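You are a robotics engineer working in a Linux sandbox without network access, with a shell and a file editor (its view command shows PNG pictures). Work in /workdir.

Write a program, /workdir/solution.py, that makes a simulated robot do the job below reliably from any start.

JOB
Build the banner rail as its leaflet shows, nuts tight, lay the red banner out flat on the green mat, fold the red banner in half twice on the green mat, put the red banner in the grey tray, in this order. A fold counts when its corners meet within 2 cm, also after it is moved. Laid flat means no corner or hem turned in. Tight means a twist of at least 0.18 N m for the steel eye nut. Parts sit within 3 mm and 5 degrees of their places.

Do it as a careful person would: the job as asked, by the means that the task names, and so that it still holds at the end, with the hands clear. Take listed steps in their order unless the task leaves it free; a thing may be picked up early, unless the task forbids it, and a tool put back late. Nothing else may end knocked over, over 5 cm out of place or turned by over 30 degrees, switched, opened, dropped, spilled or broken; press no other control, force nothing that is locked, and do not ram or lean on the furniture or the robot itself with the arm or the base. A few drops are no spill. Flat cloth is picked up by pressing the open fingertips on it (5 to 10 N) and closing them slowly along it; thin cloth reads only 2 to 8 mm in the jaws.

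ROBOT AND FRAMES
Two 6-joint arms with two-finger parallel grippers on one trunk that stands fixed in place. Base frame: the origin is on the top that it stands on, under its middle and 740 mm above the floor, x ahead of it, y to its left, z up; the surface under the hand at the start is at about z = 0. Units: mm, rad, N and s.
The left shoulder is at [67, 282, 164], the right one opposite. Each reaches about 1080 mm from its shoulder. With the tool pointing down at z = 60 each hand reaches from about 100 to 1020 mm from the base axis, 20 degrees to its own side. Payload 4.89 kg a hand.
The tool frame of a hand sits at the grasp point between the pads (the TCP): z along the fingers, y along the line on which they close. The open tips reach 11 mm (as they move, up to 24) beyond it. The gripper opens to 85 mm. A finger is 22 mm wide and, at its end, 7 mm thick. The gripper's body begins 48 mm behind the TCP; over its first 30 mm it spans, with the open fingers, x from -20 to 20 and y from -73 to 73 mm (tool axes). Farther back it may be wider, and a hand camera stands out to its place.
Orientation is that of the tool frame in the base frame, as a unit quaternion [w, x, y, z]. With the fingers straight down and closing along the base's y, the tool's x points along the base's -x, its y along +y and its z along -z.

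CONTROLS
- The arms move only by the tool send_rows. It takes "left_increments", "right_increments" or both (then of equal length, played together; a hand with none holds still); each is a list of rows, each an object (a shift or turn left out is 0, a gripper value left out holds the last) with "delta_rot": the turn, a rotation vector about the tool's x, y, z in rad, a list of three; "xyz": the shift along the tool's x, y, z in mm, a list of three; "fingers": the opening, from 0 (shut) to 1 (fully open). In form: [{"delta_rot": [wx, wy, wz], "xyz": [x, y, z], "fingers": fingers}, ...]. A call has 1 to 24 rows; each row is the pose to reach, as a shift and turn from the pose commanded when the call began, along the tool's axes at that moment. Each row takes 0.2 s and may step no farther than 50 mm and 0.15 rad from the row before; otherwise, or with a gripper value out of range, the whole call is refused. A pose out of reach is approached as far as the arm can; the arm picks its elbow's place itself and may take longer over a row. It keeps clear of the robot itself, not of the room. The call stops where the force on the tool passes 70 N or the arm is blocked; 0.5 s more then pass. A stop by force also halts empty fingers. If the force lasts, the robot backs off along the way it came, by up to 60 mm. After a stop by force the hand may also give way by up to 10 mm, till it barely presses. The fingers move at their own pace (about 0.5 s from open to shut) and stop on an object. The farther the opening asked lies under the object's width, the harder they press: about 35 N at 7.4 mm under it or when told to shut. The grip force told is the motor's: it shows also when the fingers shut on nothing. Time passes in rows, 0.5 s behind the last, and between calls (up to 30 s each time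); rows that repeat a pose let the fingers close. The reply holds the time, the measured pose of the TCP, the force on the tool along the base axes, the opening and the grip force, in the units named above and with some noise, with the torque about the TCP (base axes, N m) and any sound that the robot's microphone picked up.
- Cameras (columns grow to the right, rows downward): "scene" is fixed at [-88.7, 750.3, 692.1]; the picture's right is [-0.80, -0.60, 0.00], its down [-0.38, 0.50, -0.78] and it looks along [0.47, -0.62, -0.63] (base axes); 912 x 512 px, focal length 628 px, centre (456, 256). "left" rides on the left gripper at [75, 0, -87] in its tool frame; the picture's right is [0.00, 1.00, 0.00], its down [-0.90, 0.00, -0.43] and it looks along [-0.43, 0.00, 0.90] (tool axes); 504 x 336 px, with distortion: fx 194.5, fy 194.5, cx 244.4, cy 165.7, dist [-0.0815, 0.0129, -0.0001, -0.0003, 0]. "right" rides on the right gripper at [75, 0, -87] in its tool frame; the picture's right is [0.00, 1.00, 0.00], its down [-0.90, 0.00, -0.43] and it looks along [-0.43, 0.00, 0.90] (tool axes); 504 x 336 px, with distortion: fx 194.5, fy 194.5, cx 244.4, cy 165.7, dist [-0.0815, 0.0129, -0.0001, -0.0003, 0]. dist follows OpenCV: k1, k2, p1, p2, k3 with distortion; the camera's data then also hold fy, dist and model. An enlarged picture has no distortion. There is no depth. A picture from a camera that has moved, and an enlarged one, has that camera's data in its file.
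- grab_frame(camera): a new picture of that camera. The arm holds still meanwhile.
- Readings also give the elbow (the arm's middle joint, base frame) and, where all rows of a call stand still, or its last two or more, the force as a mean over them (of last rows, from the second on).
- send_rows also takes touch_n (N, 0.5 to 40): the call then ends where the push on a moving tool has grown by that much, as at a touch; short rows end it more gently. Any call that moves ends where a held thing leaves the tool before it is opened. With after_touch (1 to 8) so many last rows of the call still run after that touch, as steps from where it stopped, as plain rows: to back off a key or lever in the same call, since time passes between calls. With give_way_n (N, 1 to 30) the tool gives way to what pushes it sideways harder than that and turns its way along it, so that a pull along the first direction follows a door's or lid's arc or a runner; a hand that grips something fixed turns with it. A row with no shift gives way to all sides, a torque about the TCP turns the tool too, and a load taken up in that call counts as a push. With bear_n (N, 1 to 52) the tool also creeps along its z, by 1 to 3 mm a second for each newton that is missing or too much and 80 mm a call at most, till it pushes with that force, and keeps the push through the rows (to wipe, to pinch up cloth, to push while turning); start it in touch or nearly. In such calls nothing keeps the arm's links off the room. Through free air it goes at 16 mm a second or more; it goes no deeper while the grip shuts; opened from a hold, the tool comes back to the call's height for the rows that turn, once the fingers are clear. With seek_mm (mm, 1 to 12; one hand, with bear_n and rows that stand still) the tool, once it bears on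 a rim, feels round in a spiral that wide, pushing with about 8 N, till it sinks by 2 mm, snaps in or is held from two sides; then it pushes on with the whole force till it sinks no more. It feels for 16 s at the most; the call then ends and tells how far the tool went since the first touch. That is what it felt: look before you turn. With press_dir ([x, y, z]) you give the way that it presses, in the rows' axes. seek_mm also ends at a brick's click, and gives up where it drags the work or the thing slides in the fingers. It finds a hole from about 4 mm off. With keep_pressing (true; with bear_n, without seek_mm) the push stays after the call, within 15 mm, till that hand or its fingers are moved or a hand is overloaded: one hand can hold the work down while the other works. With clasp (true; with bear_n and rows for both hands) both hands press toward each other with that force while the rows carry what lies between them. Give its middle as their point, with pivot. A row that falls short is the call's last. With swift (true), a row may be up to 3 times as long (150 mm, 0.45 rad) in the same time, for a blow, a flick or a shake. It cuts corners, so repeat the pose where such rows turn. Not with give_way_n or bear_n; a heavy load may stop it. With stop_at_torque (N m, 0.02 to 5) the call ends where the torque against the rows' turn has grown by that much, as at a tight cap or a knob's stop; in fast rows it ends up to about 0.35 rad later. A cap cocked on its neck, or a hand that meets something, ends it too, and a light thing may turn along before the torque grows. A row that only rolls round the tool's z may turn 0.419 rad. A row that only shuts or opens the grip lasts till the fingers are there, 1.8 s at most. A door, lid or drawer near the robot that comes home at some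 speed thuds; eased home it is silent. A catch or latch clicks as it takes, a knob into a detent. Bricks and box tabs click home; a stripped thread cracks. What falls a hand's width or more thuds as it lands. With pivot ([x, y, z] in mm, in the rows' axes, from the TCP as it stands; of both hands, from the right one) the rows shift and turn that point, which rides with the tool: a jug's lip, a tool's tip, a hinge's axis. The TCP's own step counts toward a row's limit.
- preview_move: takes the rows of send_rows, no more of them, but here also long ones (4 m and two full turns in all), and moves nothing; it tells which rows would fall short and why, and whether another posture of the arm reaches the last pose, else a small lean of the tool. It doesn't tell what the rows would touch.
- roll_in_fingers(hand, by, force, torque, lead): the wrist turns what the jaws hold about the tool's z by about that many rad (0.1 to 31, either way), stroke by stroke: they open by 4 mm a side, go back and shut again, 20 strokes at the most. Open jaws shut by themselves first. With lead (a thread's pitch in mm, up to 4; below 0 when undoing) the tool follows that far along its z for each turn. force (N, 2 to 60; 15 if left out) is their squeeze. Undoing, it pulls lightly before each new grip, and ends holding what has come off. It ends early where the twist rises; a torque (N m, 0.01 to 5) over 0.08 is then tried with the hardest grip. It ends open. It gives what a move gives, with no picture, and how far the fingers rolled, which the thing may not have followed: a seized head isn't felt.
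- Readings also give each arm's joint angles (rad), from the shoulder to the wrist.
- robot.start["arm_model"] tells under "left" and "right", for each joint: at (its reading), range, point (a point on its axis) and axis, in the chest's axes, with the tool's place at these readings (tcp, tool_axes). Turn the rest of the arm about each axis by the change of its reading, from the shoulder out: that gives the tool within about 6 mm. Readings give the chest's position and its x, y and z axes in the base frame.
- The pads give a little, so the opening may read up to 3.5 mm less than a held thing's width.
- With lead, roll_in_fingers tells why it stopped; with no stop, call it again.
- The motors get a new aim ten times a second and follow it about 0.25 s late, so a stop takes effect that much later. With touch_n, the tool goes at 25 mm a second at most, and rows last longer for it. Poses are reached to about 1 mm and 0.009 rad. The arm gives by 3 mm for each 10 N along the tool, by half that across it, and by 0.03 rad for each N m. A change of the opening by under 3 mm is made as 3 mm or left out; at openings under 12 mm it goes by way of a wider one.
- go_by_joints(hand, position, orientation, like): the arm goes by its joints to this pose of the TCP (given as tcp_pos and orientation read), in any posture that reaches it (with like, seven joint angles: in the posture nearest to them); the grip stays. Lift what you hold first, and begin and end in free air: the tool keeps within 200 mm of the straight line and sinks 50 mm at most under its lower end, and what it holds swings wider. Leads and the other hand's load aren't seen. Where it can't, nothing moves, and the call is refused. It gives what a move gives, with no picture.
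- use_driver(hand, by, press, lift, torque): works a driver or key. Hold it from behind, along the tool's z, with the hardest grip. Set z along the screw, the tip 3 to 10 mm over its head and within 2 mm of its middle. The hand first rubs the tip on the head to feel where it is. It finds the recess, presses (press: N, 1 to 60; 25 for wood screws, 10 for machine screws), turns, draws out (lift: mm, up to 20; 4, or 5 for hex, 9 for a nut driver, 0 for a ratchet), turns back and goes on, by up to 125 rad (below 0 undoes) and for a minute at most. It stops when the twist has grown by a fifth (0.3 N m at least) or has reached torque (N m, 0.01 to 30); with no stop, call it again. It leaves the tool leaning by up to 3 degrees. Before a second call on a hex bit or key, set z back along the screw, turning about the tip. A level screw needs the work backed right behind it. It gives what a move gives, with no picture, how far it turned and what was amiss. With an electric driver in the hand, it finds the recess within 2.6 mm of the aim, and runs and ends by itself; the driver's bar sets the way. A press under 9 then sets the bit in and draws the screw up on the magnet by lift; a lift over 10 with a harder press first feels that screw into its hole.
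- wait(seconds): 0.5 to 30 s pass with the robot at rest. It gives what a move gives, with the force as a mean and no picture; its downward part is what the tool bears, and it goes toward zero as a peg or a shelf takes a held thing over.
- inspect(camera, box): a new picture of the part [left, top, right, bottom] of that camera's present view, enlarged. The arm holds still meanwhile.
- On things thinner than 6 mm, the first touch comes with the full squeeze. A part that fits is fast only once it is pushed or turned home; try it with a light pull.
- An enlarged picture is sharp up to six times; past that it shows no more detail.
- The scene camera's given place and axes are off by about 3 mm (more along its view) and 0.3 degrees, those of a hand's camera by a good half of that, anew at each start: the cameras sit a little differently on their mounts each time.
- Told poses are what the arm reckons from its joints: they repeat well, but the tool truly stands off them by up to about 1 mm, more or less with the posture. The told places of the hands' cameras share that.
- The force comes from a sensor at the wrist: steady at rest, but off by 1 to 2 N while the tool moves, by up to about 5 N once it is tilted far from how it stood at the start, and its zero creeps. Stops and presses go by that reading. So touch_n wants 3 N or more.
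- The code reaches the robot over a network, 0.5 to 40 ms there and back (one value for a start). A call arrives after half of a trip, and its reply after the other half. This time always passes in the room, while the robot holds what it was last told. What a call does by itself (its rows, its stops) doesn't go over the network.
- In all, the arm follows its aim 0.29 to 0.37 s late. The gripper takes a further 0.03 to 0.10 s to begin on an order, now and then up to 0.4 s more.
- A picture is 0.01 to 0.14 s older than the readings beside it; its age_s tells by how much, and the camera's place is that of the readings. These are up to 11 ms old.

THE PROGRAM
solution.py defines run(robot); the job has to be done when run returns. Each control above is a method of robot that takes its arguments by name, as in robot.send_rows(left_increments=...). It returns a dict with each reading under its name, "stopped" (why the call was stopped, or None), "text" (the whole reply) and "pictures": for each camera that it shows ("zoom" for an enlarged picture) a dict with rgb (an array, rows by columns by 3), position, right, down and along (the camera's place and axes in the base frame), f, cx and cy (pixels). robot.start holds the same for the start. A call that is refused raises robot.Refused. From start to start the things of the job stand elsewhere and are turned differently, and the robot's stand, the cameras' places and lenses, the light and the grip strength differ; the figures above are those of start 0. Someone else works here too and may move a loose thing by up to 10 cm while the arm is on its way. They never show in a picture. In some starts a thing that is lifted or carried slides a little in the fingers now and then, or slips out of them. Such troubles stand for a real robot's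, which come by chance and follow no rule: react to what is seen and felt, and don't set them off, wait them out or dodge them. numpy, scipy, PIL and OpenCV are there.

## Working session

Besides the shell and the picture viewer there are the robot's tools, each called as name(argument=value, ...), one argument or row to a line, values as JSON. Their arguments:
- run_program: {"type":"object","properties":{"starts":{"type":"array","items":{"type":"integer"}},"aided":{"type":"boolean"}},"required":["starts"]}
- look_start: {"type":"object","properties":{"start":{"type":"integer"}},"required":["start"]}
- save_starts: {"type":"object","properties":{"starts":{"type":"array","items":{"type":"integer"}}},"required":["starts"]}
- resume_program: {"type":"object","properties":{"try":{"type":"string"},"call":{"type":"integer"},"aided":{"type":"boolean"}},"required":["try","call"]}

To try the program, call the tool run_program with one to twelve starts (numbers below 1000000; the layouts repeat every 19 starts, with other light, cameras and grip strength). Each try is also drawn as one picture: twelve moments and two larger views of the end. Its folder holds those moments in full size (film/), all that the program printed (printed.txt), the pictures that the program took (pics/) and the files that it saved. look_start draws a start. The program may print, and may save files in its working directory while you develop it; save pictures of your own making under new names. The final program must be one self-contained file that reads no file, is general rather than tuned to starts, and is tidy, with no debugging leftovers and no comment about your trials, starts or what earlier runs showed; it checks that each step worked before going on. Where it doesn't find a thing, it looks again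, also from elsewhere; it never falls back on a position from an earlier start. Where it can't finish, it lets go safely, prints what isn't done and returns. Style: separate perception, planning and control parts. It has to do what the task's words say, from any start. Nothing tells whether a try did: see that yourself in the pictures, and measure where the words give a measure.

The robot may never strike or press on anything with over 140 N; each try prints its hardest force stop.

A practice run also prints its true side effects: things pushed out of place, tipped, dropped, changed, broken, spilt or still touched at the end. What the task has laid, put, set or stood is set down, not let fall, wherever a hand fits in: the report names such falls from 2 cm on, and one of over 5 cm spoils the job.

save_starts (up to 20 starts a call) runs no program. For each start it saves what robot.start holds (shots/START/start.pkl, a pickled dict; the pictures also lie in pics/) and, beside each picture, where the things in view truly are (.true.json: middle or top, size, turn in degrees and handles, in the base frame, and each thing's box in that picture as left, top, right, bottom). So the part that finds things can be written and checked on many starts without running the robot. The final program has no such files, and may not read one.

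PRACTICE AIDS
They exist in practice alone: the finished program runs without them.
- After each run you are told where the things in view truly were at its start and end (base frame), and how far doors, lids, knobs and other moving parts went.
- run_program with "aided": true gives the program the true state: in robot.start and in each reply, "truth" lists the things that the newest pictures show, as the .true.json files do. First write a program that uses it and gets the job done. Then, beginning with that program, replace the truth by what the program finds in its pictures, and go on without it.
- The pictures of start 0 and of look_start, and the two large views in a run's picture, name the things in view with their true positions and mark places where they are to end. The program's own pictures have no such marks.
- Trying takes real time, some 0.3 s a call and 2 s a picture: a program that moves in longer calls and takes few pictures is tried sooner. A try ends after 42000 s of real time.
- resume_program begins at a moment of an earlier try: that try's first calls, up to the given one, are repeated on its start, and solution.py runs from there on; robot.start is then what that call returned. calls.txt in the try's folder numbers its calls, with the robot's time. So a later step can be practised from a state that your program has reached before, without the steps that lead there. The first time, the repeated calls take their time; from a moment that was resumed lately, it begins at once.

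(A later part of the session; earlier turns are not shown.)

```bash
cd /workdir; cat src/10_geometry.py src/40_grasps.py src/45_pinches.py
```

```text
import math
from collections import namedtuple

import cv2
import numpy as np
from scipy import ndimage, optimize
from scipy.spatial.transform import Rotation

# ======================================================================================
# Geometry
# ======================================================================================

UP = np.array([0.0, 0.0, 1.0])
TOOL_DOWN = np.diag([-1.0, 1.0, -1.0])
HANDS = ("left", "right")


class Failed(Exception):
    """A step of the job cannot be completed."""


class Mishap(Exception):
    """An attempt went wrong; another one may succeed."""


def vec(*values):
    return np.array(values, float)


def unit(v):
    v = np.asarray(v, float)
    return v / max(np.linalg.norm(v), 1e-9)


def norm(v):
    return float(np.linalg.norm(v))


def at_height(p, z):
    return vec(p[0], p[1], z)


def heading(v):
    return math.atan2(v[1], v[0])


def direction(angle):
    return vec(math.cos(angle), math.sin(angle))


def across(v):
    return vec(-v[1], v[0])


def wrap(angle, period=2 * math.pi):
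    return (angle + period / 2) % period - period / 2


def turn(rotvec):
    return Rotation.from_rotvec(rotvec).as_matrix()


def rotvec_of(matrix):
    return Rotation.from_matrix(matrix).as_rotvec()


def tool(yaw=0.0, pitch=0.0):
    """Tool axes, fingers down. The camera faces along yaw; pitch > 0 leans the hand that way."""
    return turn([0, 0, yaw]) @ turn([0, pitch, 0]) @ TOOL_DOWN


def other(hand):
    return "right" if hand == "left" else "left"


# The arms: base axes, the side on which the wrist is set off, and link lengths.
ARM_BASE = {"left": vec(60, 420), "right": vec(60, -420)}
WRIST_SIDE = {"left": -1.0, "right": 1.0}
WRIST_OFFSET, WRIST_TO_TCP = 133.0, 242.0


def finger_reach(opening):
    """How far the fingertips stand beyond the TCP."""
    return 24.0 - 13.0 * (opening / 85.0) ** 2.5


def arm_heading(hand, position, axes=TOOL_DOWN):
    """The direction in which the arm's plane points when its hand has this pose."""
    wrist = (position - WRIST_TO_TCP * axes[:, 2])[:2] - ARM_BASE[hand]
    return heading(wrist) - WRIST_SIDE[hand] * math.asin(min(1.0, WRIST_OFFSET / norm(wrist)))


def split_yaw(axes):
    """Returns yaw and lean (a rotation vector) with axes = Rz(yaw) turn(lean) TOOL_DOWN."""
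    _, _, z, w = Rotation.from_matrix(axes @ TOOL_DOWN).as_quat()
    yaw = wrap(2 * math.atan2(z, w))
    return yaw, rotvec_of(turn([0, 0, -yaw]) @ axes @ TOOL_DOWN)


def wrist_roll(hand, position, axes):
    return wrap(split_yaw(axes)[0] - arm_heading(hand, position, axes))


def swing_path(hand, start, end, count=12):
    """Poses between two poses that circle the arm's base and keep the wrist within its range."""
    ends = []
    for p, r in (start, end):
        offset = p[:2] - ARM_BASE[hand]
        bearing = wrap(heading(offset) + WRIST_SIDE[hand] * 0.6) - WRIST_SIDE[hand] * 0.6
        facing = bearing + wrap(arm_heading(hand, p, r) - bearing)
        ends.append(np.r_[bearing, norm(offset), p[2], facing + wrist_roll(hand, p, r), split_yaw(r)[1]])
    poses = []
    for k in range(1, count + 1):
        v = ends[0] + (ends[1] - ends[0]) * k / count
        poses.append((at_height(ARM_BASE[hand] + v[1] * direction(v[0]), v[2]),
                      turn([0, 0, v[3]]) @ turn(v[4:]) @ TOOL_DOWN))
    return poses


def leveled(axes):
    return tool(split_yaw(axes)[0])

# ======================================================================================
# Planning: routes, and grasps for the rigid parts
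# ======================================================================================

HAND_CORNERS = np.array([(x, s * y, z) for s in (-1, 1) for x, y, z in (
    (20, 73, -48), (-20, 73, -48), (100, 25, -70), (45, 45, -110), (-45, 45, -110))], float)

# A way to hold a part: where along it and how high, the hand's turn to it, the width there, the
# opening with which the fingers come down, and how far their tips stay above the floor.
Hold = namedtuple("Hold", "offset height turn width opening tips")
HOLDS = {"strip": [Hold(0, 7, 0, 28, 42, 2)],
         "flat spacer": [Hold(0, 7, 0, 18, 30, 2)],
         "tipped spacer": [Hold(0, 7, 0, 18, 30, 2)],
         "lying nut": [Hold(-16.5, 12, 0, 22, 31, 2), Hold(10, 6, 0, 28.6, 37, 1.2), Hold(1, 4, math.pi / 2, 40, 48, 0.6)],
         "standing nut": [Hold(0, EYE_HEIGHT, 0, 6, 24, 17)]}


def fingertip_corners(opening):
    return np.array([(x, s * (opening / 2 + y), finger_reach(opening))
                     for s in (-1, 1) for x in (-11, 0, 11) for y in (0, 7)], float)


def leaflet_clearance(leaflet, position, axes, opening=50.0):
    """How far the hand stays from the leaflet's slope."""
    if leaflet is None:
        return 100.0
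    points = position + np.vstack([HAND_CORNERS, fingertip_corners(opening)]) @ axes.T
    along, side = leaflet.local(points).T
    slope = LEAFLET_SLOPE * np.minimum(LEAFLET_DEPTH / 2 - side, LEAFLET_DEPTH)
    over = (points[:, 2] - slope) / math.hypot(1, LEAFLET_SLOPE)
    return float(np.maximum(over, np.abs(along) - leaflet.size[0] / 2).min())


def plan_route(hand, start, goal, clearance, leaflet):
    """Poses from start to goal: up and away from the other arm's base, round the own one, and down."""
    ends = []
    for p, r in (start, goal):
        away = p[:2] - ARM_BASE[other(hand)]
        gate = ARM_BASE[other(hand)] + unit(away) * max(norm(away), 230.0)
        ends.append((at_height(gate if p[2] < clearance else p, max(p[2], clearance)), r))
    swing = [ends[0]] + swing_path(hand, *ends)
    lifted = [(p + UP * 1.7 * max(0.0, 25 - leaflet_clearance(leaflet, p, r)), r) for p, r in swing]
    return [start] + lifted + [goal]


def leaned(axes, towards, angle):
    return turn(at_height(across(direction(towards)), 0) * angle) @ axes


def reach_margin(hand, position, axes):
    """How far a pose lies within the ring round the arm's base in which the wrist can be."""
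    radius = norm((position - WRIST_TO_TCP * axes[:, 2])[:2] - ARM_BASE[hand])
    return min(radius - 268.0, 903.0 - radius)


class Grasp:
    """A way to take a part: yaw is the hand's heading before it leans by lean toward the heading towards."""

    def __init__(self, part, hold, hand, yaw, towards=0.0, lean=0.0):
        self.part, self.hold, self.hand, self.yaw, self.towards, self.lean = part, hold, hand, yaw, towards, lean
        self.axes = leaned(tool(yaw), towards, lean)
        corners = np.vstack([fingertip_corners(hold.opening), fingertip_corners(hold.width)]) @ self.axes.T
        aim = at_height(part.xy + hold.offset * direction(part.angle), part.floor + hold.height)
        back = (part.floor + hold.tips - corners[:, 2].min() - aim[2]) / self.axes[2, 2]
        self.position = aim + self.axes[:, 2] * back
        self.hover = self.position - 55 * self.axes[:, 2]

    def renewed(self, part):
        """The same grasp for a new sighting of the part."""
        turned = 0.0 if part.kind == "flat spacer" else wrap(part.angle - self.part.angle, math.pi)
        return Grasp(part, self.hold, self.hand, self.yaw + turned, self.towards + turned, self.lean)

    def is_plain(self):
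        return self.hand == "right" and self.lean == 0 and self.hold is HOLDS[self.part.kind][0]

    def resembles(self, grasp):
        return (self.hand == grasp.hand and norm(self.position - grasp.position) < 8
                and abs(math.sin(self.yaw - grasp.yaw)) < 0.3)


def grasp_cost(grasp, scene):
    tips = grasp.position + fingertip_corners(grasp.hold.opening) @ grasp.axes.T
    room = scene.room_at(tips, grasp.part)
    body = grasp.position + HAND_CORNERS @ grasp.axes.T
    crowded = max(0.0, 130.0 - np.linalg.norm(body[:, :2] - ARM_BASE[other(grasp.hand)], axis=1).min())
    posts = [(post - grasp.position) @ grasp.axes for post in scene.posts]
    return (4 * grasp.lean + 2.6 * (grasp.hand == "left") + (not grasp.is_plain())
            + 1.5 * HOLDS[grasp.part.kind].index(grasp.hold)
            + 0.1 * abs(wrist_roll(grasp.hand, grasp.position, grasp.axes))
            + 0.3 * max(0.0, 6.0 - room) + 6 * (room < 0) + 0.01 * crowded
            + 6 * sum(abs(x) < 40 and abs(y) < 85 and z < -42 for x, y, z in posts)
            + 2 * sum(grasp.resembles(missed) for missed in scene.missed))


def leans_for(part, hand, yaw):
    """The leans (towards, angle) worth trying for a grasp."""
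    if part.kind == "tipped spacer":
        return [(yaw, 0.45), (yaw + math.pi, 0.45)]
    ways = [yaw, yaw + math.pi]
    if part.kind == "lying nut":
        ways += [heading(part.xy - ARM_BASE["left"]), heading(ARM_BASE[hand] - part.xy)]
    return [(0.0, 0.0)] + [(towards, lean) for towards in ways for lean in (0.2, 0.35, 0.5)
                           if lean < 0.4 or abs(math.sin(towards - yaw)) < 0.7]


def grasp_options(part, scene):
    """Grasps of a part that look reachable, the best first."""
    if part.kind == "flat spacer":
        yaws = heading(part.xy - ARM_BASE["left"]) + np.arange(12) * math.pi / 6
    else:
        yaws = part.angle + vec(0, math.pi)
    grasps = [Grasp(part, hold, hand, yaw, *lean) for hold in HOLDS[part.kind] for hand in HANDS
              for yaw in yaws + hold.turn for lean in leans_for(part, hand, yaw)]
    return sorted((grasp for grasp in grasps
                   if reach_margin(grasp.hand, grasp.position, grasp.axes) > 0
                   and abs(wrist_roll(grasp.hand, grasp.position, grasp.axes)) < 2.9
                   and leaflet_clearance(scene.leaflet, grasp.position, grasp.axes, grasp.hold.opening) > 6),
                  key=lambda grasp: grasp_cost(grasp, scene))

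# ======================================================================================
# Planning: where to pinch the banner and how to bring it down
# ======================================================================================

TIP_REACH = finger_reach(0)
NEAREST_REACH = 195.0
SIDE = {"left": 1.0, "right": -1.0}


class Pinch:
    """Where open jaws are set on the cloth; inward runs from the outer finger to the inner one.

    The hand first moves inward by lead, and as the jaws close by drift times half the opening: with 1 the
    inner finger stays put. The cloth that is to be pulled taut leaves the jaws at the angle slant from inward.
    """

    def __init__(self, hand, spot, inward, yaw, axes, opening, drift):
        self.hand, self.spot, self.inward, self.yaw, self.axes = hand, np.asarray(spot, float), inward, yaw, axes
        self.opening, self.drift, self.lead, self.slant = opening, drift, 0.0, 0.0

    def pull_along(self, way):
        self.slant = wrap(heading(way) - heading(self.inward))

    def turn_to_partner(self, mat):
        """Turns so that the pull runs along the mat toward the other hand; returns the angle turned by."""
        change = wrap(ahead_of(mat) - self.slant) - self.yaw
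        self.yaw, self.inward = self.yaw + change, direction(heading(self.inward) + change)
        return change


def on_mat(mat, ahead, left):
    return mat.point(left, -ahead)


def ahead_of(mat):
    return mat.angle - math.pi / 2


def by_tips(tips, axes):
    """The pose at which the shut fingertips are at this point."""
    return tips - TIP_REACH * axes[:, 2], axes


def in_reach(hand, tips, axes):
    """A pose in the air; near its own base the hand has to lean away from it."""
    away = heading(tips[:2] - ARM_BASE[hand])
    for lean in np.arange(0, 0.9, 0.02):
        pose = by_tips(tips, leaned(axes, away, lean))
        if norm((pose[0] - WRIST_TO_TCP * pose[1][:, 2])[:2] - ARM_BASE[hand]) > 278:
            break
    return pose


def aloft(hand, tips, yaw):
    return in_reach(hand, tips, tool(yaw))


def hovering(touch, gap):
    """The pose and opening with which the fingertips stand this far above the mat, on their way to a spot."""
    back = finger_reach(touch.opening) + (gap + 11 * abs(touch.axes[2, 0])) / -touch.axes[2, 2]
    return at_height(touch.spot, MAT_TOP) - back * touch.axes[:, 2], touch.axes, touch.opening


def closing(start, end):
    """Openings, one a row, for jaws that close slowly on cloth."""
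    return [*np.linspace(start, end, 6)[1:], end]


def stance(hand, spots, yaw, opening, scene, lean=0.0):
    """Axes with which both fingertips can stand on each spot, leaning as little off lean as can be; or None."""
    for change in (0, 0.12, -0.12, 0.24, -0.24, 0.36, -0.36, 0.48, -0.48, 0.6, -0.6):
        poses = [by_tips(at_height(spot, MAT_TOP), tool(yaw, lean + change)) for spot in spots]
        if all(reach_margin(hand, *pose) > 4 and norm(pose[0][:2] - ARM_BASE[hand]) > NEAREST_REACH
               and scene.hand_room(*pose, opening) > 8 and abs(wrist_roll(hand, *pose)) < 2.9 for pose in poses):
            return poses[0][1]
    return None


def pinch_at(hand, spot, inward, scene, opening=44.0, drift=1.0):
    """A pinch whose inner finger is the one that normally faces the other hand, or None if out of reach."""
    for way in heading(inward) + vec(0, 0.13, -0.13, 0.26, -0.26):
        yaw = way + SIDE[hand] * math.pi / 2
        axes = stance(hand, [spot, spot + direction(way) * drift * opening / 2], yaw, opening, scene)
        if axes is not None:
            facing = arm_heading(hand, at_height(spot, 0), axes)
            return Pinch(hand, spot, direction(way), facing + wrap(yaw - facing), axes, opening, drift)
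    return None


def leg_pinch(hand, cloth, tip, legs, scene, further=0.0):
    """A pinch that closes along a hem beside a tip, on the first of these legs that is in reach."""
    for leg in legs:
        spot = tip.xy + leg.along * (40 + further + np.clip(1.4 * tip.gap - 20, 0, 25)) + leg.normal * 10
        depth = np.mean(cloth.depth([spot + leg.along * step for step in (-10, 0, 26)]))
        pinch = pinch_at(hand, spot + leg.normal * np.clip(10 - depth, -6, 8), leg.along, scene)
        if pinch:
            return pinch
    return None


def corner_pinches(cloth, scene, bunch=None):
    """Pinches for the right hand, each with the face that it holds; the likeliest right-handed corner first.

    Tips near the bunch, a place where a pinch took several layers, come last.
    """
    options = []
    for tip in cloth.tips():
        pinch = leg_pinch("right", cloth, tip, [leg for leg in tip.legs[::-1] if leg.length > 0], scene)
        if pinch:
            pinch.pull_along(tip.inward)
            jut = min(norm(tip.xy - cloth.centre), 170)
            bunched = bunch is not None and norm(pinch.spot - bunch) < 100
            options.append((cornerness(tip) + jut / 25 + 2 * cloth.handedness(tip) - 10 * bunched, pinch, tip.front))
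    return [option[1:] for option in sorted(options, key=lambda option: -option[0])]


def heap_pinch(hand, cloth, scene):
    """A wide pinch as near to the middle of the cloth as is in reach, or None."""
    depths = np.where(cloth.mask, cloth.depths, 0)
    while depths.max() > 8:
        spot = cloth.plan.xy[np.unravel_index(depths.argmax(), depths.shape)]
        for angle in (1.6, 0.8, 2.4, 0.0, 3.1):
            pinch = pinch_at(hand, spot, direction(angle), scene, 70.0, 0.0)
            if pinch:
                return pinch
        depths[np.linalg.norm(cloth.plan.xy - spot, axis=-1) < 35] = 0
    return None


def leg_toward(tip, point, agreement):
    """The straight edge of a tip that runs toward a point, or None."""
    leg = max(tip.legs, key=lambda leg: leg.along @ (point - tip.xy))
    return leg if leg.length >= 54 and leg.along @ unit(point - tip.xy) > agreement else None


def long_hems(cloth, mat):
    """Pairs of corners, left and right, with a long hem between them, each with the side it lies on (1: far)."""
    corners, hems = [tip for tip in cloth.tips() if cornerness(tip) > 0.8], []
    for a in corners:
        for b in corners:
            span = b.xy - a.xy
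            if -span @ mat.basis[0] > 0.6 * norm(span) and -40 < norm(span) - BANNER_SIZE[0] < 25:
                legs = leg_toward(a, b.xy, 0.93), leg_toward(b, a.xy, 0.93)
                if all(legs) and legs[0].normal @ legs[1].normal > 0:
                    hems.append((a, b, -np.sign(legs[0].normal @ across(span))))
    return hems


def descent(depth, run):
    """How far on and how high the fingertips go to draw out cloth that hangs by depth, its hem trailing at once."""
    return [(0.0, depth + 14), (18.0, depth - 4), (50.0, depth - 24), (run - 22, 28.0)]


def fold_pinches(ends, insets, leans, openings, scene):
    """Pinches at both ends of a line, closing across it; each value is given for left and right."""
    pinches = []
    for hand, end, opposite, inset, lean, opening in zip(HANDS, ends, ends[::-1], insets, leans, openings):
        inward = unit(opposite - end)
        yaw = heading(inward if lean < 0 else -inward)
        axes = stance(hand, [end + inward * inset], yaw, opening, scene, lean)
        if axes is None:
            return None
        pinches.append(Pinch(hand, end + inward * inset, across(inward), yaw, axes, opening, 0.0))
    return pinches


def spine_pinch(sheet, scene, opening=56.0, lead=10.0):
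    """A pinch over the middle of the last fold, which faces the robot or the right; None if out of reach."""
    ends = max(((sheet.corners[k - 1], sheet.corners[k]) for k in range(4) if sheet.sides[k] > sheet.sides.mean()),
               key=lambda ends: across(ends[1] - ends[0]).sum())
    inward = across(unit(ends[1] - ends[0]))
    pinch = pinch_at("right", np.mean(ends, 0) + inward * (opening / 2 - lead - 3), inward, scene, opening)
    if pinch:
        pinch.lead = lead
    return pinch


# ======================================================================================
# Planning: sliding the open banner over the mat
# ======================================================================================

# Fingertips that press on the cloth at spot and move by shift.
Slide = namedtuple("Slide", "hand spot shift axes opening")


def slide_between(hands, start, end, scene, opening=30.0):
    """A slide for the first of these hands that reaches both places, or None."""
    for hand in hands:
        for yaw in ahead_of(scene.mat) - SIDE[hand] * vec(0, 1.57, 0.8, -0.8, -1.57):
            axes = stance(hand, [start, end], yaw, opening, scene)
            if axes is not None:
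                return Slide(hand, start, end - start, axes, opening)
    return None


def wrists_apart(one, another):
    """Whether two hands that slide together keep clear of each other."""
    return all(norm(at_height(one.spot - another.spot + share * (one.shift - another.shift), 0)
                    - (WRIST_TO_TCP + TIP_REACH) * (one.axes[:, 2] - another.axes[:, 2])) > 195 for share in (0, 1))


def edge_slides(hands, spot, shift, edge, scene):
    """Slides that draw the banner straight: one at the spot and, on a long edge, one further along it; or None."""
    if norm(edge) < BANNER_SIZE.mean():
        slide = slide_between(hands, spot, spot + shift, scene)
        return slide and [slide]
    slide = slide_between(hands[:1], spot, spot + shift, scene)
    for share in (0.83, 0.75, 0.67, 0.6, 0.53):
        partner = slide and slide_between(hands[1:], spot + share * edge, spot + share * edge + shift, scene)
        if partner and wrists_apart(slide, partner):
            return [slide, partner]
    return None


def scrape_slides(sheet, index, scene):
    """Slides that take a corner which is turned under out past the mat's edge, and others that bring it back.

    The turned piece drops behind the edge and catches there.
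    """
    corner, ear = sheet.corners[index], 1.41 * sheet.gaps[index]
    hands = HANDS if index < 2 else HANDS[::-1]
    for behind, beside in ((index ^ 1, 3 - index), (3 - index, index ^ 1)):
        out, edge = unit(corner - sheet.corners[behind]), sheet.corners[beside] - corner
        steps = np.arange(0, 200, 2.0)
        track = corner + steps[:, None] * out
        room = np.min([scene.ground_room(track + share * edge) for share in (0, 0.5, 1)], 0)
        past, free = scene.mat.outside(track), np.logical_and.accumulate(room > -4)
        usable = free & (past > ear + 8) & (past < ear + 22)
        if usable.any():
            shift = out * steps[usable].max()
            moves = [edge_slides(hands, corner - out * (ear + 30) + unit(edge) * 40, shift, edge, scene),
                     edge_slides(hands, sheet.corners[behind] + shift + out * 45 + unit(edge) * 35, -shift - 5 * out, edge, scene)]
            if all(moves):
                return moves
    return None


def corner_wipes(sheet, scene):
    """For each pair of corners, left and right, the wipes out over their tips that are in reach."""
    pairs = []
    for pair in ((0, 3), (1, 2)):
        wipes = []
        for hand, index in zip(HANDS, pair):
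            corner, tip = sheet.corners[index], sheet.tips[index]
            out = unit(unit(corner - sheet.corners[index - 1]) + unit(corner - sheet.corners[index - 3]))
            end = (tip.xy if tip.gap and norm(tip.xy - corner) < 14 else corner) + 4 * out
            shift = out * np.clip(3.2 * sheet.gaps[index], 50, 115)
            axes = stance(hand, [end - shift, end], heading(-out), 0.0, scene)
            if axes is not None:
                wipes.append(Slide(hand, end - shift, shift, axes, 0.0))
        pairs.append(wipes)
    return [wipes for wipes in pairs if wipes]


def stretch_slides(sheet, scene, avoid):
    """The side to pull, and slides for both hands that draw it out from the opposite one and keep all on the mat."""
    options = []
    for side in range(4):
        a, b, c, d = np.roll(sheet.corners, 1 - side, 0)
        along, (length, depth) = unit(c - d), np.roll(BANNER_SIZE, side)
        out = -across(along)
        for pull in range(6, 140, 12):
            ends = [(c + d) / 2 + out * (pull + depth) + along * way * length / 2 for way in (-1, 1)]
            overhang = scene.mat.outside(ends + [c + out * pull, d + out * pull]).max()
            cost = (abs(norm(c - d) - length) + sheet.dents[side - 2] + 3 * max(0.0, overhang + 6) + 0.1 * pull
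                    + 10 * (side % 2) + 15 * (side == avoid))
            moves = []
            for corner, end, way, gap in zip((a, b), ends, (-1, 1), np.roll(sheet.gaps, 1 - side)):
                inset = -(17 + 0.7 * gap) * (way * along + out)
                moves.append((corner + inset, end + inset + 2 * way * along))
            options.append((cost, side, sorted(moves, key=lambda move: -move[0] @ (0.5, 1))))
    for _, side, moves in sorted(options, key=lambda option: option[0])[:20]:
        slides = [slide_between([hand], *move, scene, 14.0) for hand, move in zip(HANDS, moves)]
        if all(slides) and wrists_apart(*slides):
            return side, slides
    return None, None
```

```bash
cd /workdir; cat src/30_banner.py src/50_arms.py src/52_eyes.py src/80_run.py
```

```text
# ======================================================================================
# Perception: the banner
# ======================================================================================

BANNER_SIZE, BANNER_TOP = vec(434, 275), 4.5
OUTLINE_STEP = 2.0
EAR_GAP = 8.5
BORDER_INSET, PRINT_WARMTH = 17.0, 0.6
# Stretches of the outline (from, to, allowed miss) in which a straight edge is sought beside a tip.
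EDGE_FITS = ((8, 80, 2.6), (26, 90, 2.2), (8, 80, 4.0), (8, 54, 2.2), (6, 34, 2.0))
BLUNT_FITS = ((26, 90, 2.6), (44, 108, 2.6))

# An edge that leaves a tip: its direction, its normal into the cloth, how far it runs straight,
# and whether the border printed on the banner's front runs beside it.
Leg = namedtuple("Leg", "along normal length bordered")
# A place where the outline juts out. If it has two straight legs, xy is where they meet and gap how far
# the cloth stays from there. The first leg lies clockwise of the second; front tells which face is up.
Tip = namedtuple("Tip", "xy angle inward legs gap front")


def redness(rgb):
    logs = np.log(rgb.astype(np.float32) + 4)
    return logs[..., 0] - logs[..., 1]


def fit_line(points):
    """A point on the best line, its direction from the first point to the last, and the worst miss."""
    middle = points.mean(0)
    along = np.linalg.svd(points - middle, full_matrices=False)[2][0]
    along = along * np.sign(along @ (points[-1] - points[0]))
    return middle, along, float(np.abs((points - middle) @ across(along)).max())


def meet(a, u, b, v):
    return a + u * ((b - a) @ across(v)) / (u @ across(v))


class Cloth:
    """The banner seen from above: its mask in a plan and its outline, counterclockwise."""

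    def __init__(self, plan, mask):
        self.plan, self.mask, self.redness = plan, mask, redness(plan.rgb)
        green = plan.seen & (plan.colours()[0] < -0.4)
        self.front_redness = (np.median(self.redness[green]) if green.sum() > 100 else -0.4) + 1.41
        self.area, self.centre = mask.sum() * plan.pitch ** 2, plan.xy[mask].mean(0)
        self.cut_off = bool((morph(mask, cv2.MORPH_DILATE, 2) & ~np.pad(plan.seen[1:-1, 1:-1], 1)).any())
        self.depths = (ndimage.distance_transform_edt(mask) - ndimage.distance_transform_edt(~mask)) * plan.pitch
        ring = max(cv2.findContours(mask.astype(np.uint8), cv2.RETR_EXTERNAL, cv2.CHAIN_APPROX_NONE)[0], key=len)
        ring = ndimage.gaussian_filter1d(plan.point(ring[::-1, 0]), 1.0, axis=0, mode="wrap")
        lengths = np.r_[0, np.cumsum(np.linalg.norm(np.diff(ring, axis=0), axis=1))]
        marks = np.arange(0, lengths[-1], OUTLINE_STEP)
        self.outline = np.stack([np.interp(marks, lengths, ring[:, k]) for k in (0, 1)], 1)

    def depth(self, points):
        """How far the points lie within the outline; below 0 outside."""
        return self.sample(self.depths, np.atleast_2d(points))

    def stretch(self, index, start, end):
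        """The outline from start to end millimetres on from a point of it."""
        steps = np.arange(start, end + np.sign(end - start), np.sign(end - start) * OUTLINE_STEP) / OUTLINE_STEP
        return self.outline[(index + steps.astype(int)) % len(self.outline)]

    def sample(self, image, points):
        return ndimage.map_coordinates(image, np.moveaxis(self.plan.pixel(points), -1, 0)[::-1], order=1, mode="nearest")

    def straight_run(self, index, way, fits):
        """A point on the straight edge that leaves a point of the outline, its direction and its length."""
        for start, end, slack in fits:
            point, along, miss = fit_line(self.stretch(index, way * start, way * end))
            if miss < slack:
                return point, along, end
        return point, along, 0

    def leg(self, xy, along, normal, length):
        steps = np.arange(26, np.clip(length, 34, 64), 3.0)[:, None, None]
        insets = (BORDER_INSET + np.arange(-5, 6, 1.0))[None, :, None]
        paleness = -self.sample(self.redness, xy + along * steps + normal * insets)
        beside = -self.sample(self.redness, xy + along * steps[:, 0] + normal * 7)
        return Leg(along, normal, length, bool(np.mean(paleness.max(1) - beside > 0.3) > 0.7))

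    def tip_at(self, index):
        xy, gap = self.outline[index], 0.0
        close, beyond = ([self.straight_run(index, way, fits) for way in (1, -1)] for fits in (EDGE_FITS, BLUNT_FITS))
        for runs, skew, farthest in ((close, 0.3, 32), ((close[0], beyond[1]), 0.25, 45), ((beyond[0], close[1]), 0.25, 45),
                                     (close, 0.6, 32)):
            (a, u, length_u), (b, v, length_v) = runs
            angle = (heading(v) - heading(u)) % (2 * math.pi)
            if min(length_u, length_v) > 0 and abs(angle - math.pi / 2) < skew and norm(meet(a, u, b, v) - xy) < farthest:
                xy = meet(a, u, b, v)
                gap = self.distance_to(xy)
                break
        near = self.mask & (np.linalg.norm(self.plan.xy - xy, axis=-1) < 60 + gap)
        legs = (self.leg(xy, u, across(u), length_u), self.leg(xy, v, -across(v), length_v))
        front = np.percentile(self.redness[near & (self.depths > 1)], 65) > self.front_redness
        return Tip(xy, angle, unit(self.plan.xy[near].mean(0) - xy), legs, gap, bool(front))

    def tips(self):
        back, ahead = (np.roll(self.outline, shift, 0) - self.outline for shift in (13, -13))
        angles = (np.arctan2(back[:, 1], back[:, 0]) - np.arctan2(ahead[:, 1], ahead[:, 0])) % (2 * math.pi)
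        sharpest = (angles == ndimage.minimum_filter1d(angles, 33, mode="wrap")) & (angles < 2.6)
        tips = []
        for tip in sorted(map(self.tip_at, np.flatnonzero(sharpest)), key=cornerness, reverse=True):
            if all(norm(tip.xy - better.xy) > 15 for better in tips):
                tips.append(tip)
        return tips

    def distance_to(self, xy):
        return float(np.linalg.norm(self.outline - xy, axis=1).min())

    def handedness(self, tip):
        """1 if a long hem seems to leave a tip as its second leg, -1 if as its first, else 0."""
        steps = np.arange(50, 470, 10.0)
        first, second = (10 * np.cumprod(self.depth(tip.xy + 12 * leg.normal + steps[:, None] * leg.along) > -0.06 * steps).sum()
                         for leg in tip.legs)
        return int(np.sign(second - first)) if max(first, second) > 280 else 0


def cornerness(tip):
    """How surely a tip is one of the banner's own corners, lying open: above 2 it can be trusted."""
    shorter, longer = sorted(leg.length for leg in tip.legs)
    borders = sum(leg.bordered for leg in tip.legs)
    score = 1.0 + min(shorter, 60) / 40 - (longer < 54) - tip.gap / 25 - max(0.0, abs(tip.angle - math.pi / 2) - 0.12) / 0.2
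    return max(score, -1.0) + ((-2.0, -1.0, 2.0)[borders] if tip.front or borders else 0.0)


def find_cloth(view, ground, centre, half, pitch=1.5, z=BANNER_TOP):
    """The banner within half of centre, or None. On the ground (mat or tray) its pale print is told from what is bare."""
    plan = Plan(view, centre, half, z, pitch)
    red = plan.seen & (plan.colours()[0] > 0.3)
    warm, near = warmth(cv2.GaussianBlur(plan.rgb, (0, 0), 0.7)), morph(red, cv2.MORPH_DILATE, 30 / pitch)
    within = plan.seen & (ground.outside(plan.xy) < -4)
    bare = warm[within & ~morph(red, cv2.MORPH_DILATE, 8 / pitch)]
    pale = within & near & (warm > (np.percentile(bare, 30) + PRINT_WARMTH) / 2) if bare.size else red
    mask = morph(red, cv2.MORPH_CLOSE, 4 / pitch) | pale
    mask = largest(ndimage.binary_fill_holes(morph(mask, cv2.MORPH_OPEN, 1)))
    return Cloth(plan, mask) if mask.sum() * pitch ** 2 > 600 else None


class Sheet:
    """Four straight edges fitted to a cloth: corners far left, near left, near right and far right.

    Side k ends at corner k. A corner's gap is the cloth missing there, a side's dent how much it wavers.
    """

    def __init__(self, cloth, mat):
        box = box_round(cloth.plan, cloth.mask)
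        frame = Box(box.xy, mat.angle + wrap(box.angle - mat.angle, math.pi / 2), (0, 0))
        local, self.cloth, self.dents, lines = frame.local(cloth.outline), cloth, [], []
        half = np.ptp(local, axis=0) / 2
        for axis, sign in ((1, -1), (0, 1), (1, 1), (0, -1)):
            along, out = local[:, 1 - axis], sign * local[:, axis]
            edge = (out > 0.3 * half[axis]) & (np.abs(along) < max(half[1 - axis] - 32, 0.5 * half[1 - axis]))
            points = cloth.outline[edge if edge.sum() > 5 else out > 0].astype(np.float32)
            dx, dy, x, y = cv2.fitLine(points, cv2.DIST_HUBER, 2.0, 0.01, 0.01).ravel()
            lines.append((vec(x, y), vec(dx, dy)))
            self.dents.append(float(np.ptp((points - (x, y)) @ vec(-dy, dx))))
        self.corners = np.array([meet(*lines[k], *lines[(k + 1) % 4]) for k in range(4)])
        self.tips = [self.tip_near(corner) for corner in self.corners]
        self.gaps = [min(cloth.distance_to(corner), tip.gap or math.inf) for corner, tip in zip(self.corners, self.tips)]
        self.front = bool(np.percentile(cloth.redness[cloth.mask], 65) > cloth.front_redness)
        self.sides = np.linalg.norm(np.roll(self.corners, 1, 0) - self.corners, axis=1)
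        self.skew = abs(norm(self.corners[0] - self.corners[2]) - norm(self.corners[1] - self.corners[3]))

    def tip_near(self, corner):
        cloth = self.cloth
        return cloth.tip_at(np.linalg.norm(cloth.outline - corner - 20 * unit(corner - cloth.centre), axis=1).argmin())

    def matches(self, size, slack, gap, dent):
        """Whether it is a rectangle of this size (far side first), within these limits."""
        return (np.abs(self.sides - np.tile(size, 2)).max() < slack and self.skew < 2 * slack
                and max(self.gaps) < gap and max(self.dents) < dent)

    def lies_on(self, box, margin=4.0):
        return box.outside(self.corners).max() < margin

    def is_open(self):
        return self.matches(BANNER_SIZE, 42, 48, 38)

    def is_flat(self):
        return self.matches(BANNER_SIZE, 9, EAR_GAP, 9.5)

    def is_halved(self):
        return self.matches(BANNER_SIZE * (0.5, 1) + 1, 13, 12, 14)

    def is_quartered(self):
        size = BANNER_SIZE / 2 + (2, 0)
        return self.matches(size, 22, 16, 36) or self.matches(size[::-1], 22, 16, 36)


# ======================================================================================
# Perception: the tray
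# ======================================================================================

TRAY_SIZE, TRAY_RIM, TRAY_FLOOR = vec(322, 222), 36.0, 4.0


def beside(mat):
    """Where the search for the tray begins."""
    return Box(mat.point(-430), mat.angle - math.pi / 2, TRAY_SIZE)


def find_tray(view, guess, half):
    """The tray within half of a guessed one, or None; what the picture leaves open stays as guessed."""
    plan = Plan(view, guess.xy, half + 220, TRAY_RIM, 4.0)
    hues, grey, light = plan.colours()
    plain = np.abs(hues) < 0.25
    known = view.shows(view.project(np.dstack([plan.xy, np.full(hues.shape, TRAY_RIM)])), past_fingers=True)
    darkest = max(-0.15, np.percentile(np.where(plain & known, light, -1.0)[known], 90) - 0.75) if known.any() else 0.0
    tray = plain & (grey > np.where(light > 0.4, 0.35, 0.6)) & (light > darkest)
    ground = (hues < -0.4) | (plain & (grey < 0.35) & (light > -0.6))
    evidence = (known * (1.0 * tray - ground)).astype(np.float32)
    cut = np.ceil(np.ones(2) * half / plan.pitch).astype(int)
    best = (-math.inf,)
    for turned in np.arange(-0.7, 0.71, 0.035):
        box = Box(guess.xy, guess.angle + turned, TRAY_SIZE)
        edges = [at_height(box.point(*(TRAY_SIZE / 2 - inset) * (i, j)), z)
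                 for i in (-1, 1) for j in (-1, 1) for inset, z in ((0, TRAY_RIM), (6, 0.0))]
        pattern = cv2.fillConvexPoly(np.zeros(hues.shape, np.float32), cv2.convexHull(plan.cast(edges)), 1)
        scores = cv2.matchTemplate(evidence, pattern[cut[1]:-cut[1], cut[0]:-cut[0]], cv2.TM_CCORR)
        shifts = (np.stack(np.meshgrid(*map(np.arange, scores.shape[::-1])), -1) - cut) * plan.pitch
        scores = scores - 1.5 * np.linalg.norm(shifts, axis=-1) - 150 * abs(turned)
        best = max(best, (scores.max(), turned, *((peak(scores) - cut) * plan.pitch)))
    found = Box(guess.xy + best[2:], guess.angle + best[1], TRAY_SIZE)
    within = evidence[found.outside(plan.xy) < 0]
    return found if (within > 0).sum() > 0.2 * within.size and (within < 0).sum() < 0.06 * within.size else None

# ======================================================================================
# Control: the two arms
# ======================================================================================

class Arms:
    """Moves the hands to poses in the base frame and keeps the newest readings."""

    ROWS = 24
    GIVE = 0.4  # mm for each newton along the tool

    def __init__(self, robot):
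        self.robot = robot
        self.state = robot.start
        self.leaflet = None
        self.aim = {hand: (self.position(hand), self.axes(hand)) for hand in HANDS}

    def call(self, control, **arguments):
        try:
            reply = getattr(self.robot, control)(**arguments)
        except self.robot.Refused as refusal:
            raise Mishap(f"the robot refused {control}: {refusal}") from refusal
        if "left_tcp_pos" in reply:
            self.state = reply
        return reply

    def position(self, hand):
        return np.array(self.state[hand + "_tcp_pos"], float)

    def axes(self, hand):
        w, x, y, z = self.state[hand + "_orientation"]
        return Rotation.from_quat([x, y, z, w]).as_matrix()

    def width(self, hand):
        return float(self.state[hand + "_width"])

    def force(self, hand):
        return np.array(self.state.get(hand + "_mean force", self.state[hand + "_ft_force"]), float)

    def joints(self, hand):
        return np.array(self.state[hand + "_joint angles"], float)

    def rows(self, hand, poses):
        """The rows for poses (position, axes, opening or None), counted from the commanded pose."""
        p0, r0 = self.aim[hand]
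        return [{"xyz": (r0.T @ (p - p0)).tolist(), "delta_rot": rotvec_of(r0.T @ r).tolist(),
                 **({} if opening is None else {"fingers": float(np.clip(opening / 85.0, 0, 1))})}
                for p, r, opening in poses]

    def note_aim(self, hand, asked, stopped, pressing):
        """Keeps track of the commanded pose, which stops and presses move away from the pose asked."""
        (p, r), force = (self.position(hand), self.axes(hand)), self.force(hand)
        if stopped or norm(p - asked[0]) > 2.5 + self.GIVE * norm(force) + 100 * pressing:
            asked = (p, r)
        if pressing:
            self.aim[hand] = (asked[0] + r[:, 2] * ((p - self.GIVE * force - asked[0]) @ r[:, 2]), asked[1])
        else:
            trust = 0.25 * (norm(force) < 2.5)
            self.aim[hand] = (asked[0] + trust * (p - asked[0]), asked[1] @ turn(trust * rotvec_of(asked[1].T @ r)))

    def play(self, tracks, **options):
        """Runs equally long lists of (position, axes, opening or None), one pose a row."""
        for first in range(0, len(next(iter(tracks.values()))), self.ROWS):
            parts = {hand: poses[first:first + self.ROWS] for hand, poses in tracks.items()}
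            reply = self.call("send_rows", **{hand + "_increments": self.rows(hand, poses)
                                              for hand, poses in parts.items()}, **options)
            for hand, poses in parts.items():
                self.note_aim(hand, poses[-1], reply["stopped"], "bear_n" in options)
            if reply["stopped"] or any(norm(self.aim[hand][0] - poses[-1][0]) > 2 for hand, poses in parts.items()):
                break
        return reply

    def follow(self, stages, step=48.0, swing=0.145, **options):
        """Passes through stages, each {hand: (position, axes, opening)}; None keeps a value."""
        hands = [hand for hand in HANDS if any(hand in stage for stage in stages)]
        now = dict(self.aim)
        tracks = {hand: [] for hand in hands}
        for stage in stages:
            legs = {}
            for hand in hands:
                p0, r0 = now[hand]
                p, r, opening = (tuple(stage.get(hand, ())) + (None,) * 3)[:3]
                now[hand] = (p0 if p is None else np.asarray(p, float), r0 if r is None else r)
                legs[hand] = (p0, r0, now[hand][0] - p0, rotvec_of(r0.T @ now[hand][1]), opening)
            pace = stage.get("step", step)
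            count = max([stage.get("rows", 1)] + [
                math.ceil(max(norm(leg[2]) / pace, norm(leg[3]) / swing) - 1e-6) for leg in legs.values()])
            for hand, (p0, r0, shift, rotation, opening) in legs.items():
                tracks[hand] += [(p0 + shift * k / count, r0 @ turn(rotation * k / count), opening)
                                 for k in range(1, count + 1)]
        if max([step] + [stage.get("step", 0) for stage in stages]) > 50 or swing > 0.15:
            options["swift"] = True
        return self.play(tracks, **options)

    def move(self, hand, position=None, axes=None, opening=None, **options):
        return self.follow([{hand: (position, axes, opening)}], **options)

    def shift(self, hand, offset, opening=None, **options):
        return self.move(hand, self.aim[hand][0] + offset, None, opening, **options)

    def roll(self, hand, angle, pace, **options):
        """Turns a hand about its own axis, by pace a row."""
        (p, r), count = self.aim[hand], max(2, math.ceil(abs(angle) / pace))
        return self.play({hand: [(p, r @ turn(UP * angle * k / count), None) for k in range(1, count + 1)]}, **options)

    def route(self, hand, goal, clearance):
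        return plan_route(hand, self.aim[hand], goal, clearance, self.leaflet)

    def travel(self, goals, clearance=140.0, step=90.0, swing=0.3, opening=None):
        """Takes hands to {hand: (position, axes)} in arcs, no lower than clearance on the way."""
        routes = {hand: self.route(hand, goal, clearance) for hand, goal in goals.items()}
        costs = {hand: np.cumsum([0.0] + [
            max(norm(b[0] - a[0]) / step, norm(rotvec_of(a[1].T @ b[1])) / swing, 1e-4)
            for a, b in zip(route, route[1:])]) for hand, route in routes.items()}
        count = math.ceil(max(cost[-1] for cost in costs.values()) + 0.8)
        shares = np.cumsum([0.6] + [1.0] * (count - 2) + [0.6])[:count]
        tracks = {}
        for hand, route in routes.items():
            marks = np.interp(shares / shares[-1] * costs[hand][-1], costs[hand], np.arange(len(route)))
            tracks[hand] = []
            for mark in marks:
                k = min(int(mark), len(route) - 2)
                (p0, r0), (p1, r1), part = route[k], route[k + 1], mark - k
                tracks[hand].append((p0 + (p1 - p0) * part, r0 @ turn(rotvec_of(r0.T @ r1) * part), opening))
        self.play(tracks, **({"swift": True} if step > 48 or swing > 0.145 else {}))
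        for hand, goal in goals.items():
            self.expect_at(hand, goal[0])

    def expect_at(self, hand, position, tolerance=10.0):
        if norm(self.position(hand) - position) > tolerance:
            raise Mishap(f"the {hand} hand did not get where it was sent")

    def can_follow(self, hand, poses):
        rows = self.rows(hand, [(p, r, None) for p, r in poses])
        return self.call("preview_move", **{hand + "_increments": rows})["text"].startswith("every row")

# ======================================================================================
# Control: looking round
# ======================================================================================

class Eyes:
    """Takes pictures with the hand cameras."""

    def __init__(self, arms):
        self.arms = arms
        self.mount = {hand: np.zeros(6) for hand in HANDS}
        self.sample = {hand: (self.whole(hand), arms.position(hand), arms.axes(hand)) for hand in HANDS}

    def whole(self, hand):
        return View(self.arms.call("grab_frame", camera=hand)["pictures"][hand], self.mount[hand])

    def pixels_of(self, hand, points):
        """Where points lie in the hand camera's present view."""
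        view, position, axes = self.sample[hand]
        return view.project((points - self.arms.position(hand)) @ self.arms.axes(hand) @ axes.T + position)

    def enlarge(self, hand, points):
        pixels = self.pixels_of(hand, np.array(points, float))
        size = np.array(self.sample[hand][0].rgb.shape[1::-1])
        low = np.clip(pixels.min(0), 0, size - 40)
        high = np.clip(pixels.max(0), low + 30, size)
        picture = self.arms.call("inspect", camera=hand, box=[*low.tolist(), *high.tolist()])["pictures"]["zoom"]
        return View(picture, self.mount[hand])

    def area(self, hand, centre, half, z=0.0):
        return self.enlarge(hand, [at_height(centre + half * vec(i, j), z) for i in (-1, 1) for j in (-1, 1)])

    def spot(self, hand, point, radius):
        return self.enlarge(hand, circle(point, UP, radius, radius / 2)[:, :3])


PART_RADII = {"flat spacer": 9.0, "tipped spacer": 11.0, "lying nut": 20.0, "standing nut": 15.0}


class Scene:
    """What has been seen on the table; posts are the tops of mounted nuts, missed the grasps that failed."""

    def __init__(self):
        self.mat = self.rail = self.strip = self.leaflet = self.tray = self.overview = None
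        self.parts, self.posts, self.missed = [], [], []

    def floor_at(self, xy):
        return MAT_TOP if self.mat.outside(xy) < 0 else 0.0

    def covered(self):
        """The ground that the rail in its cradle and the loose strip take up."""
        boxes = [Box(self.rail.xy, self.rail.angle, RAIL_SIZE + (16, 16))] if self.rail else []
        return boxes + ([Box(self.strip.xy, self.strip.angle, STRIP_SIZE)] if self.strip else [])

    def hand_room(self, position, axes, opening):
        """How far a hand that stands on the table stays from the leaflet, the finished rail and the tray's rim."""
        body, tips = (position + points @ axes.T for points in (HAND_CORNERS, fingertip_corners(opening + 16)))
        gaps = [leaflet_clearance(self.leaflet, position, axes), body[:, 2].min() - MAT_TOP]
        if self.rail:
            cradle = self.covered()[0]
            gaps += [np.maximum(cradle.outside(body), body[:, 2] - 85).min(), cradle.outside(tips).min()]
        if self.tray:
            gaps += [np.maximum(self.tray.outside(body), body[:, 2] - TRAY_RIM).min() - 4,
                     max(self.tray.outside(tips).min(), -self.tray.outside(tips).max() - 4)]
        return min(gaps)

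    def ground_room(self, points):
        """How far points on the table lie from what stands round the mat."""
        boxes = self.covered() + [box for box in (self.leaflet, self.tray) if box]
        return np.min([box.outside(points) for box in boxes], 0)

    def rail_is_clear_of(self, part):
        return self.rail is None or self.rail.outside(part.xy) > 0

    def room_at(self, points, wanted):
        """How far the points are from all things but the wanted one."""
        gaps = [box.outside(points).min() for box in self.covered() if norm(box.xy - wanted.xy) > 10]
        gaps += [np.linalg.norm(points[:, :2] - part.xy, axis=1).min() - PART_RADII[part.kind]
                 for part in self.parts if norm(part.xy - wanted.xy) > 15]
        return min(gaps, default=100.0)

    def forget(self, xy):
        self.parts = [part for part in self.parts if norm(part.xy - xy) > 22]

    def note(self, part):
        self.forget(part.xy)
        self.parts.append(part)

    def free_spot(self, size):
        """A bare box on the mat, as near to the rail as can be; its long side lies across the mat."""
        plan = Plan(self.overview, self.mat.xy, MAT_SIZE / 2, MAT_TOP, 3.0, self.mat.angle)
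        taken = plan.xy[morph(plan.colours()[0] > 0.2, cv2.MORPH_OPEN, 1)]
        taken = np.vstack([taken.reshape(-1, 2)] + [part.xy for part in self.parts])
        spots = []
        for along in np.arange(-220, 221, 20):
            for side in (0, 40, -40, 80, -80) if size[0] < 150 else (0,):
                box = Box(self.mat.point(along, side), self.mat.angle - math.pi / 2, size)
                room = min([30.0, *box.outside(taken)])
                reach = min(reach_margin(hand, at_height(box.xy, 30), TOOL_DOWN) for hand in HANDS)
                spots.append((norm(box.xy - self.rail.xy) - 20 * room - 5 * min(reach, 40), box))
        return min(spots, key=lambda spot: spot[0])[1]


# ======================================================================================
# The job
# ======================================================================================

def let_go_safely(bench, banner):
    """Sets down whatever is held and lifts the hands clear."""
    try:
        if bench.held:
            bench.recover()
        elif bench.scene.mat:
            banner.fingers.recover()
    except (Mishap, Failed) as trouble:
        print("the hands are not clear:", trouble)


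def run(robot):
    arms, scene = Arms(robot), Scene()
    eyes = Eyes(arms)
    bench, banner = Bench(arms, eyes, scene), BannerJob(arms, eyes, scene)
    undone = "the rail, and laying out, folding and putting away the banner"
    try:
        bench.overview()
        RailBuilder(arms, eyes, scene, bench).build()
        undone = "the banner is not folded in the tray"
        banner.do()
    except (Mishap, Failed) as trouble:
        let_go_safely(bench, banner)
        print(f"not done: {undone} ({trouble})")
    else:
        print("done: the rail is built and the banner lies folded in the tray")
```

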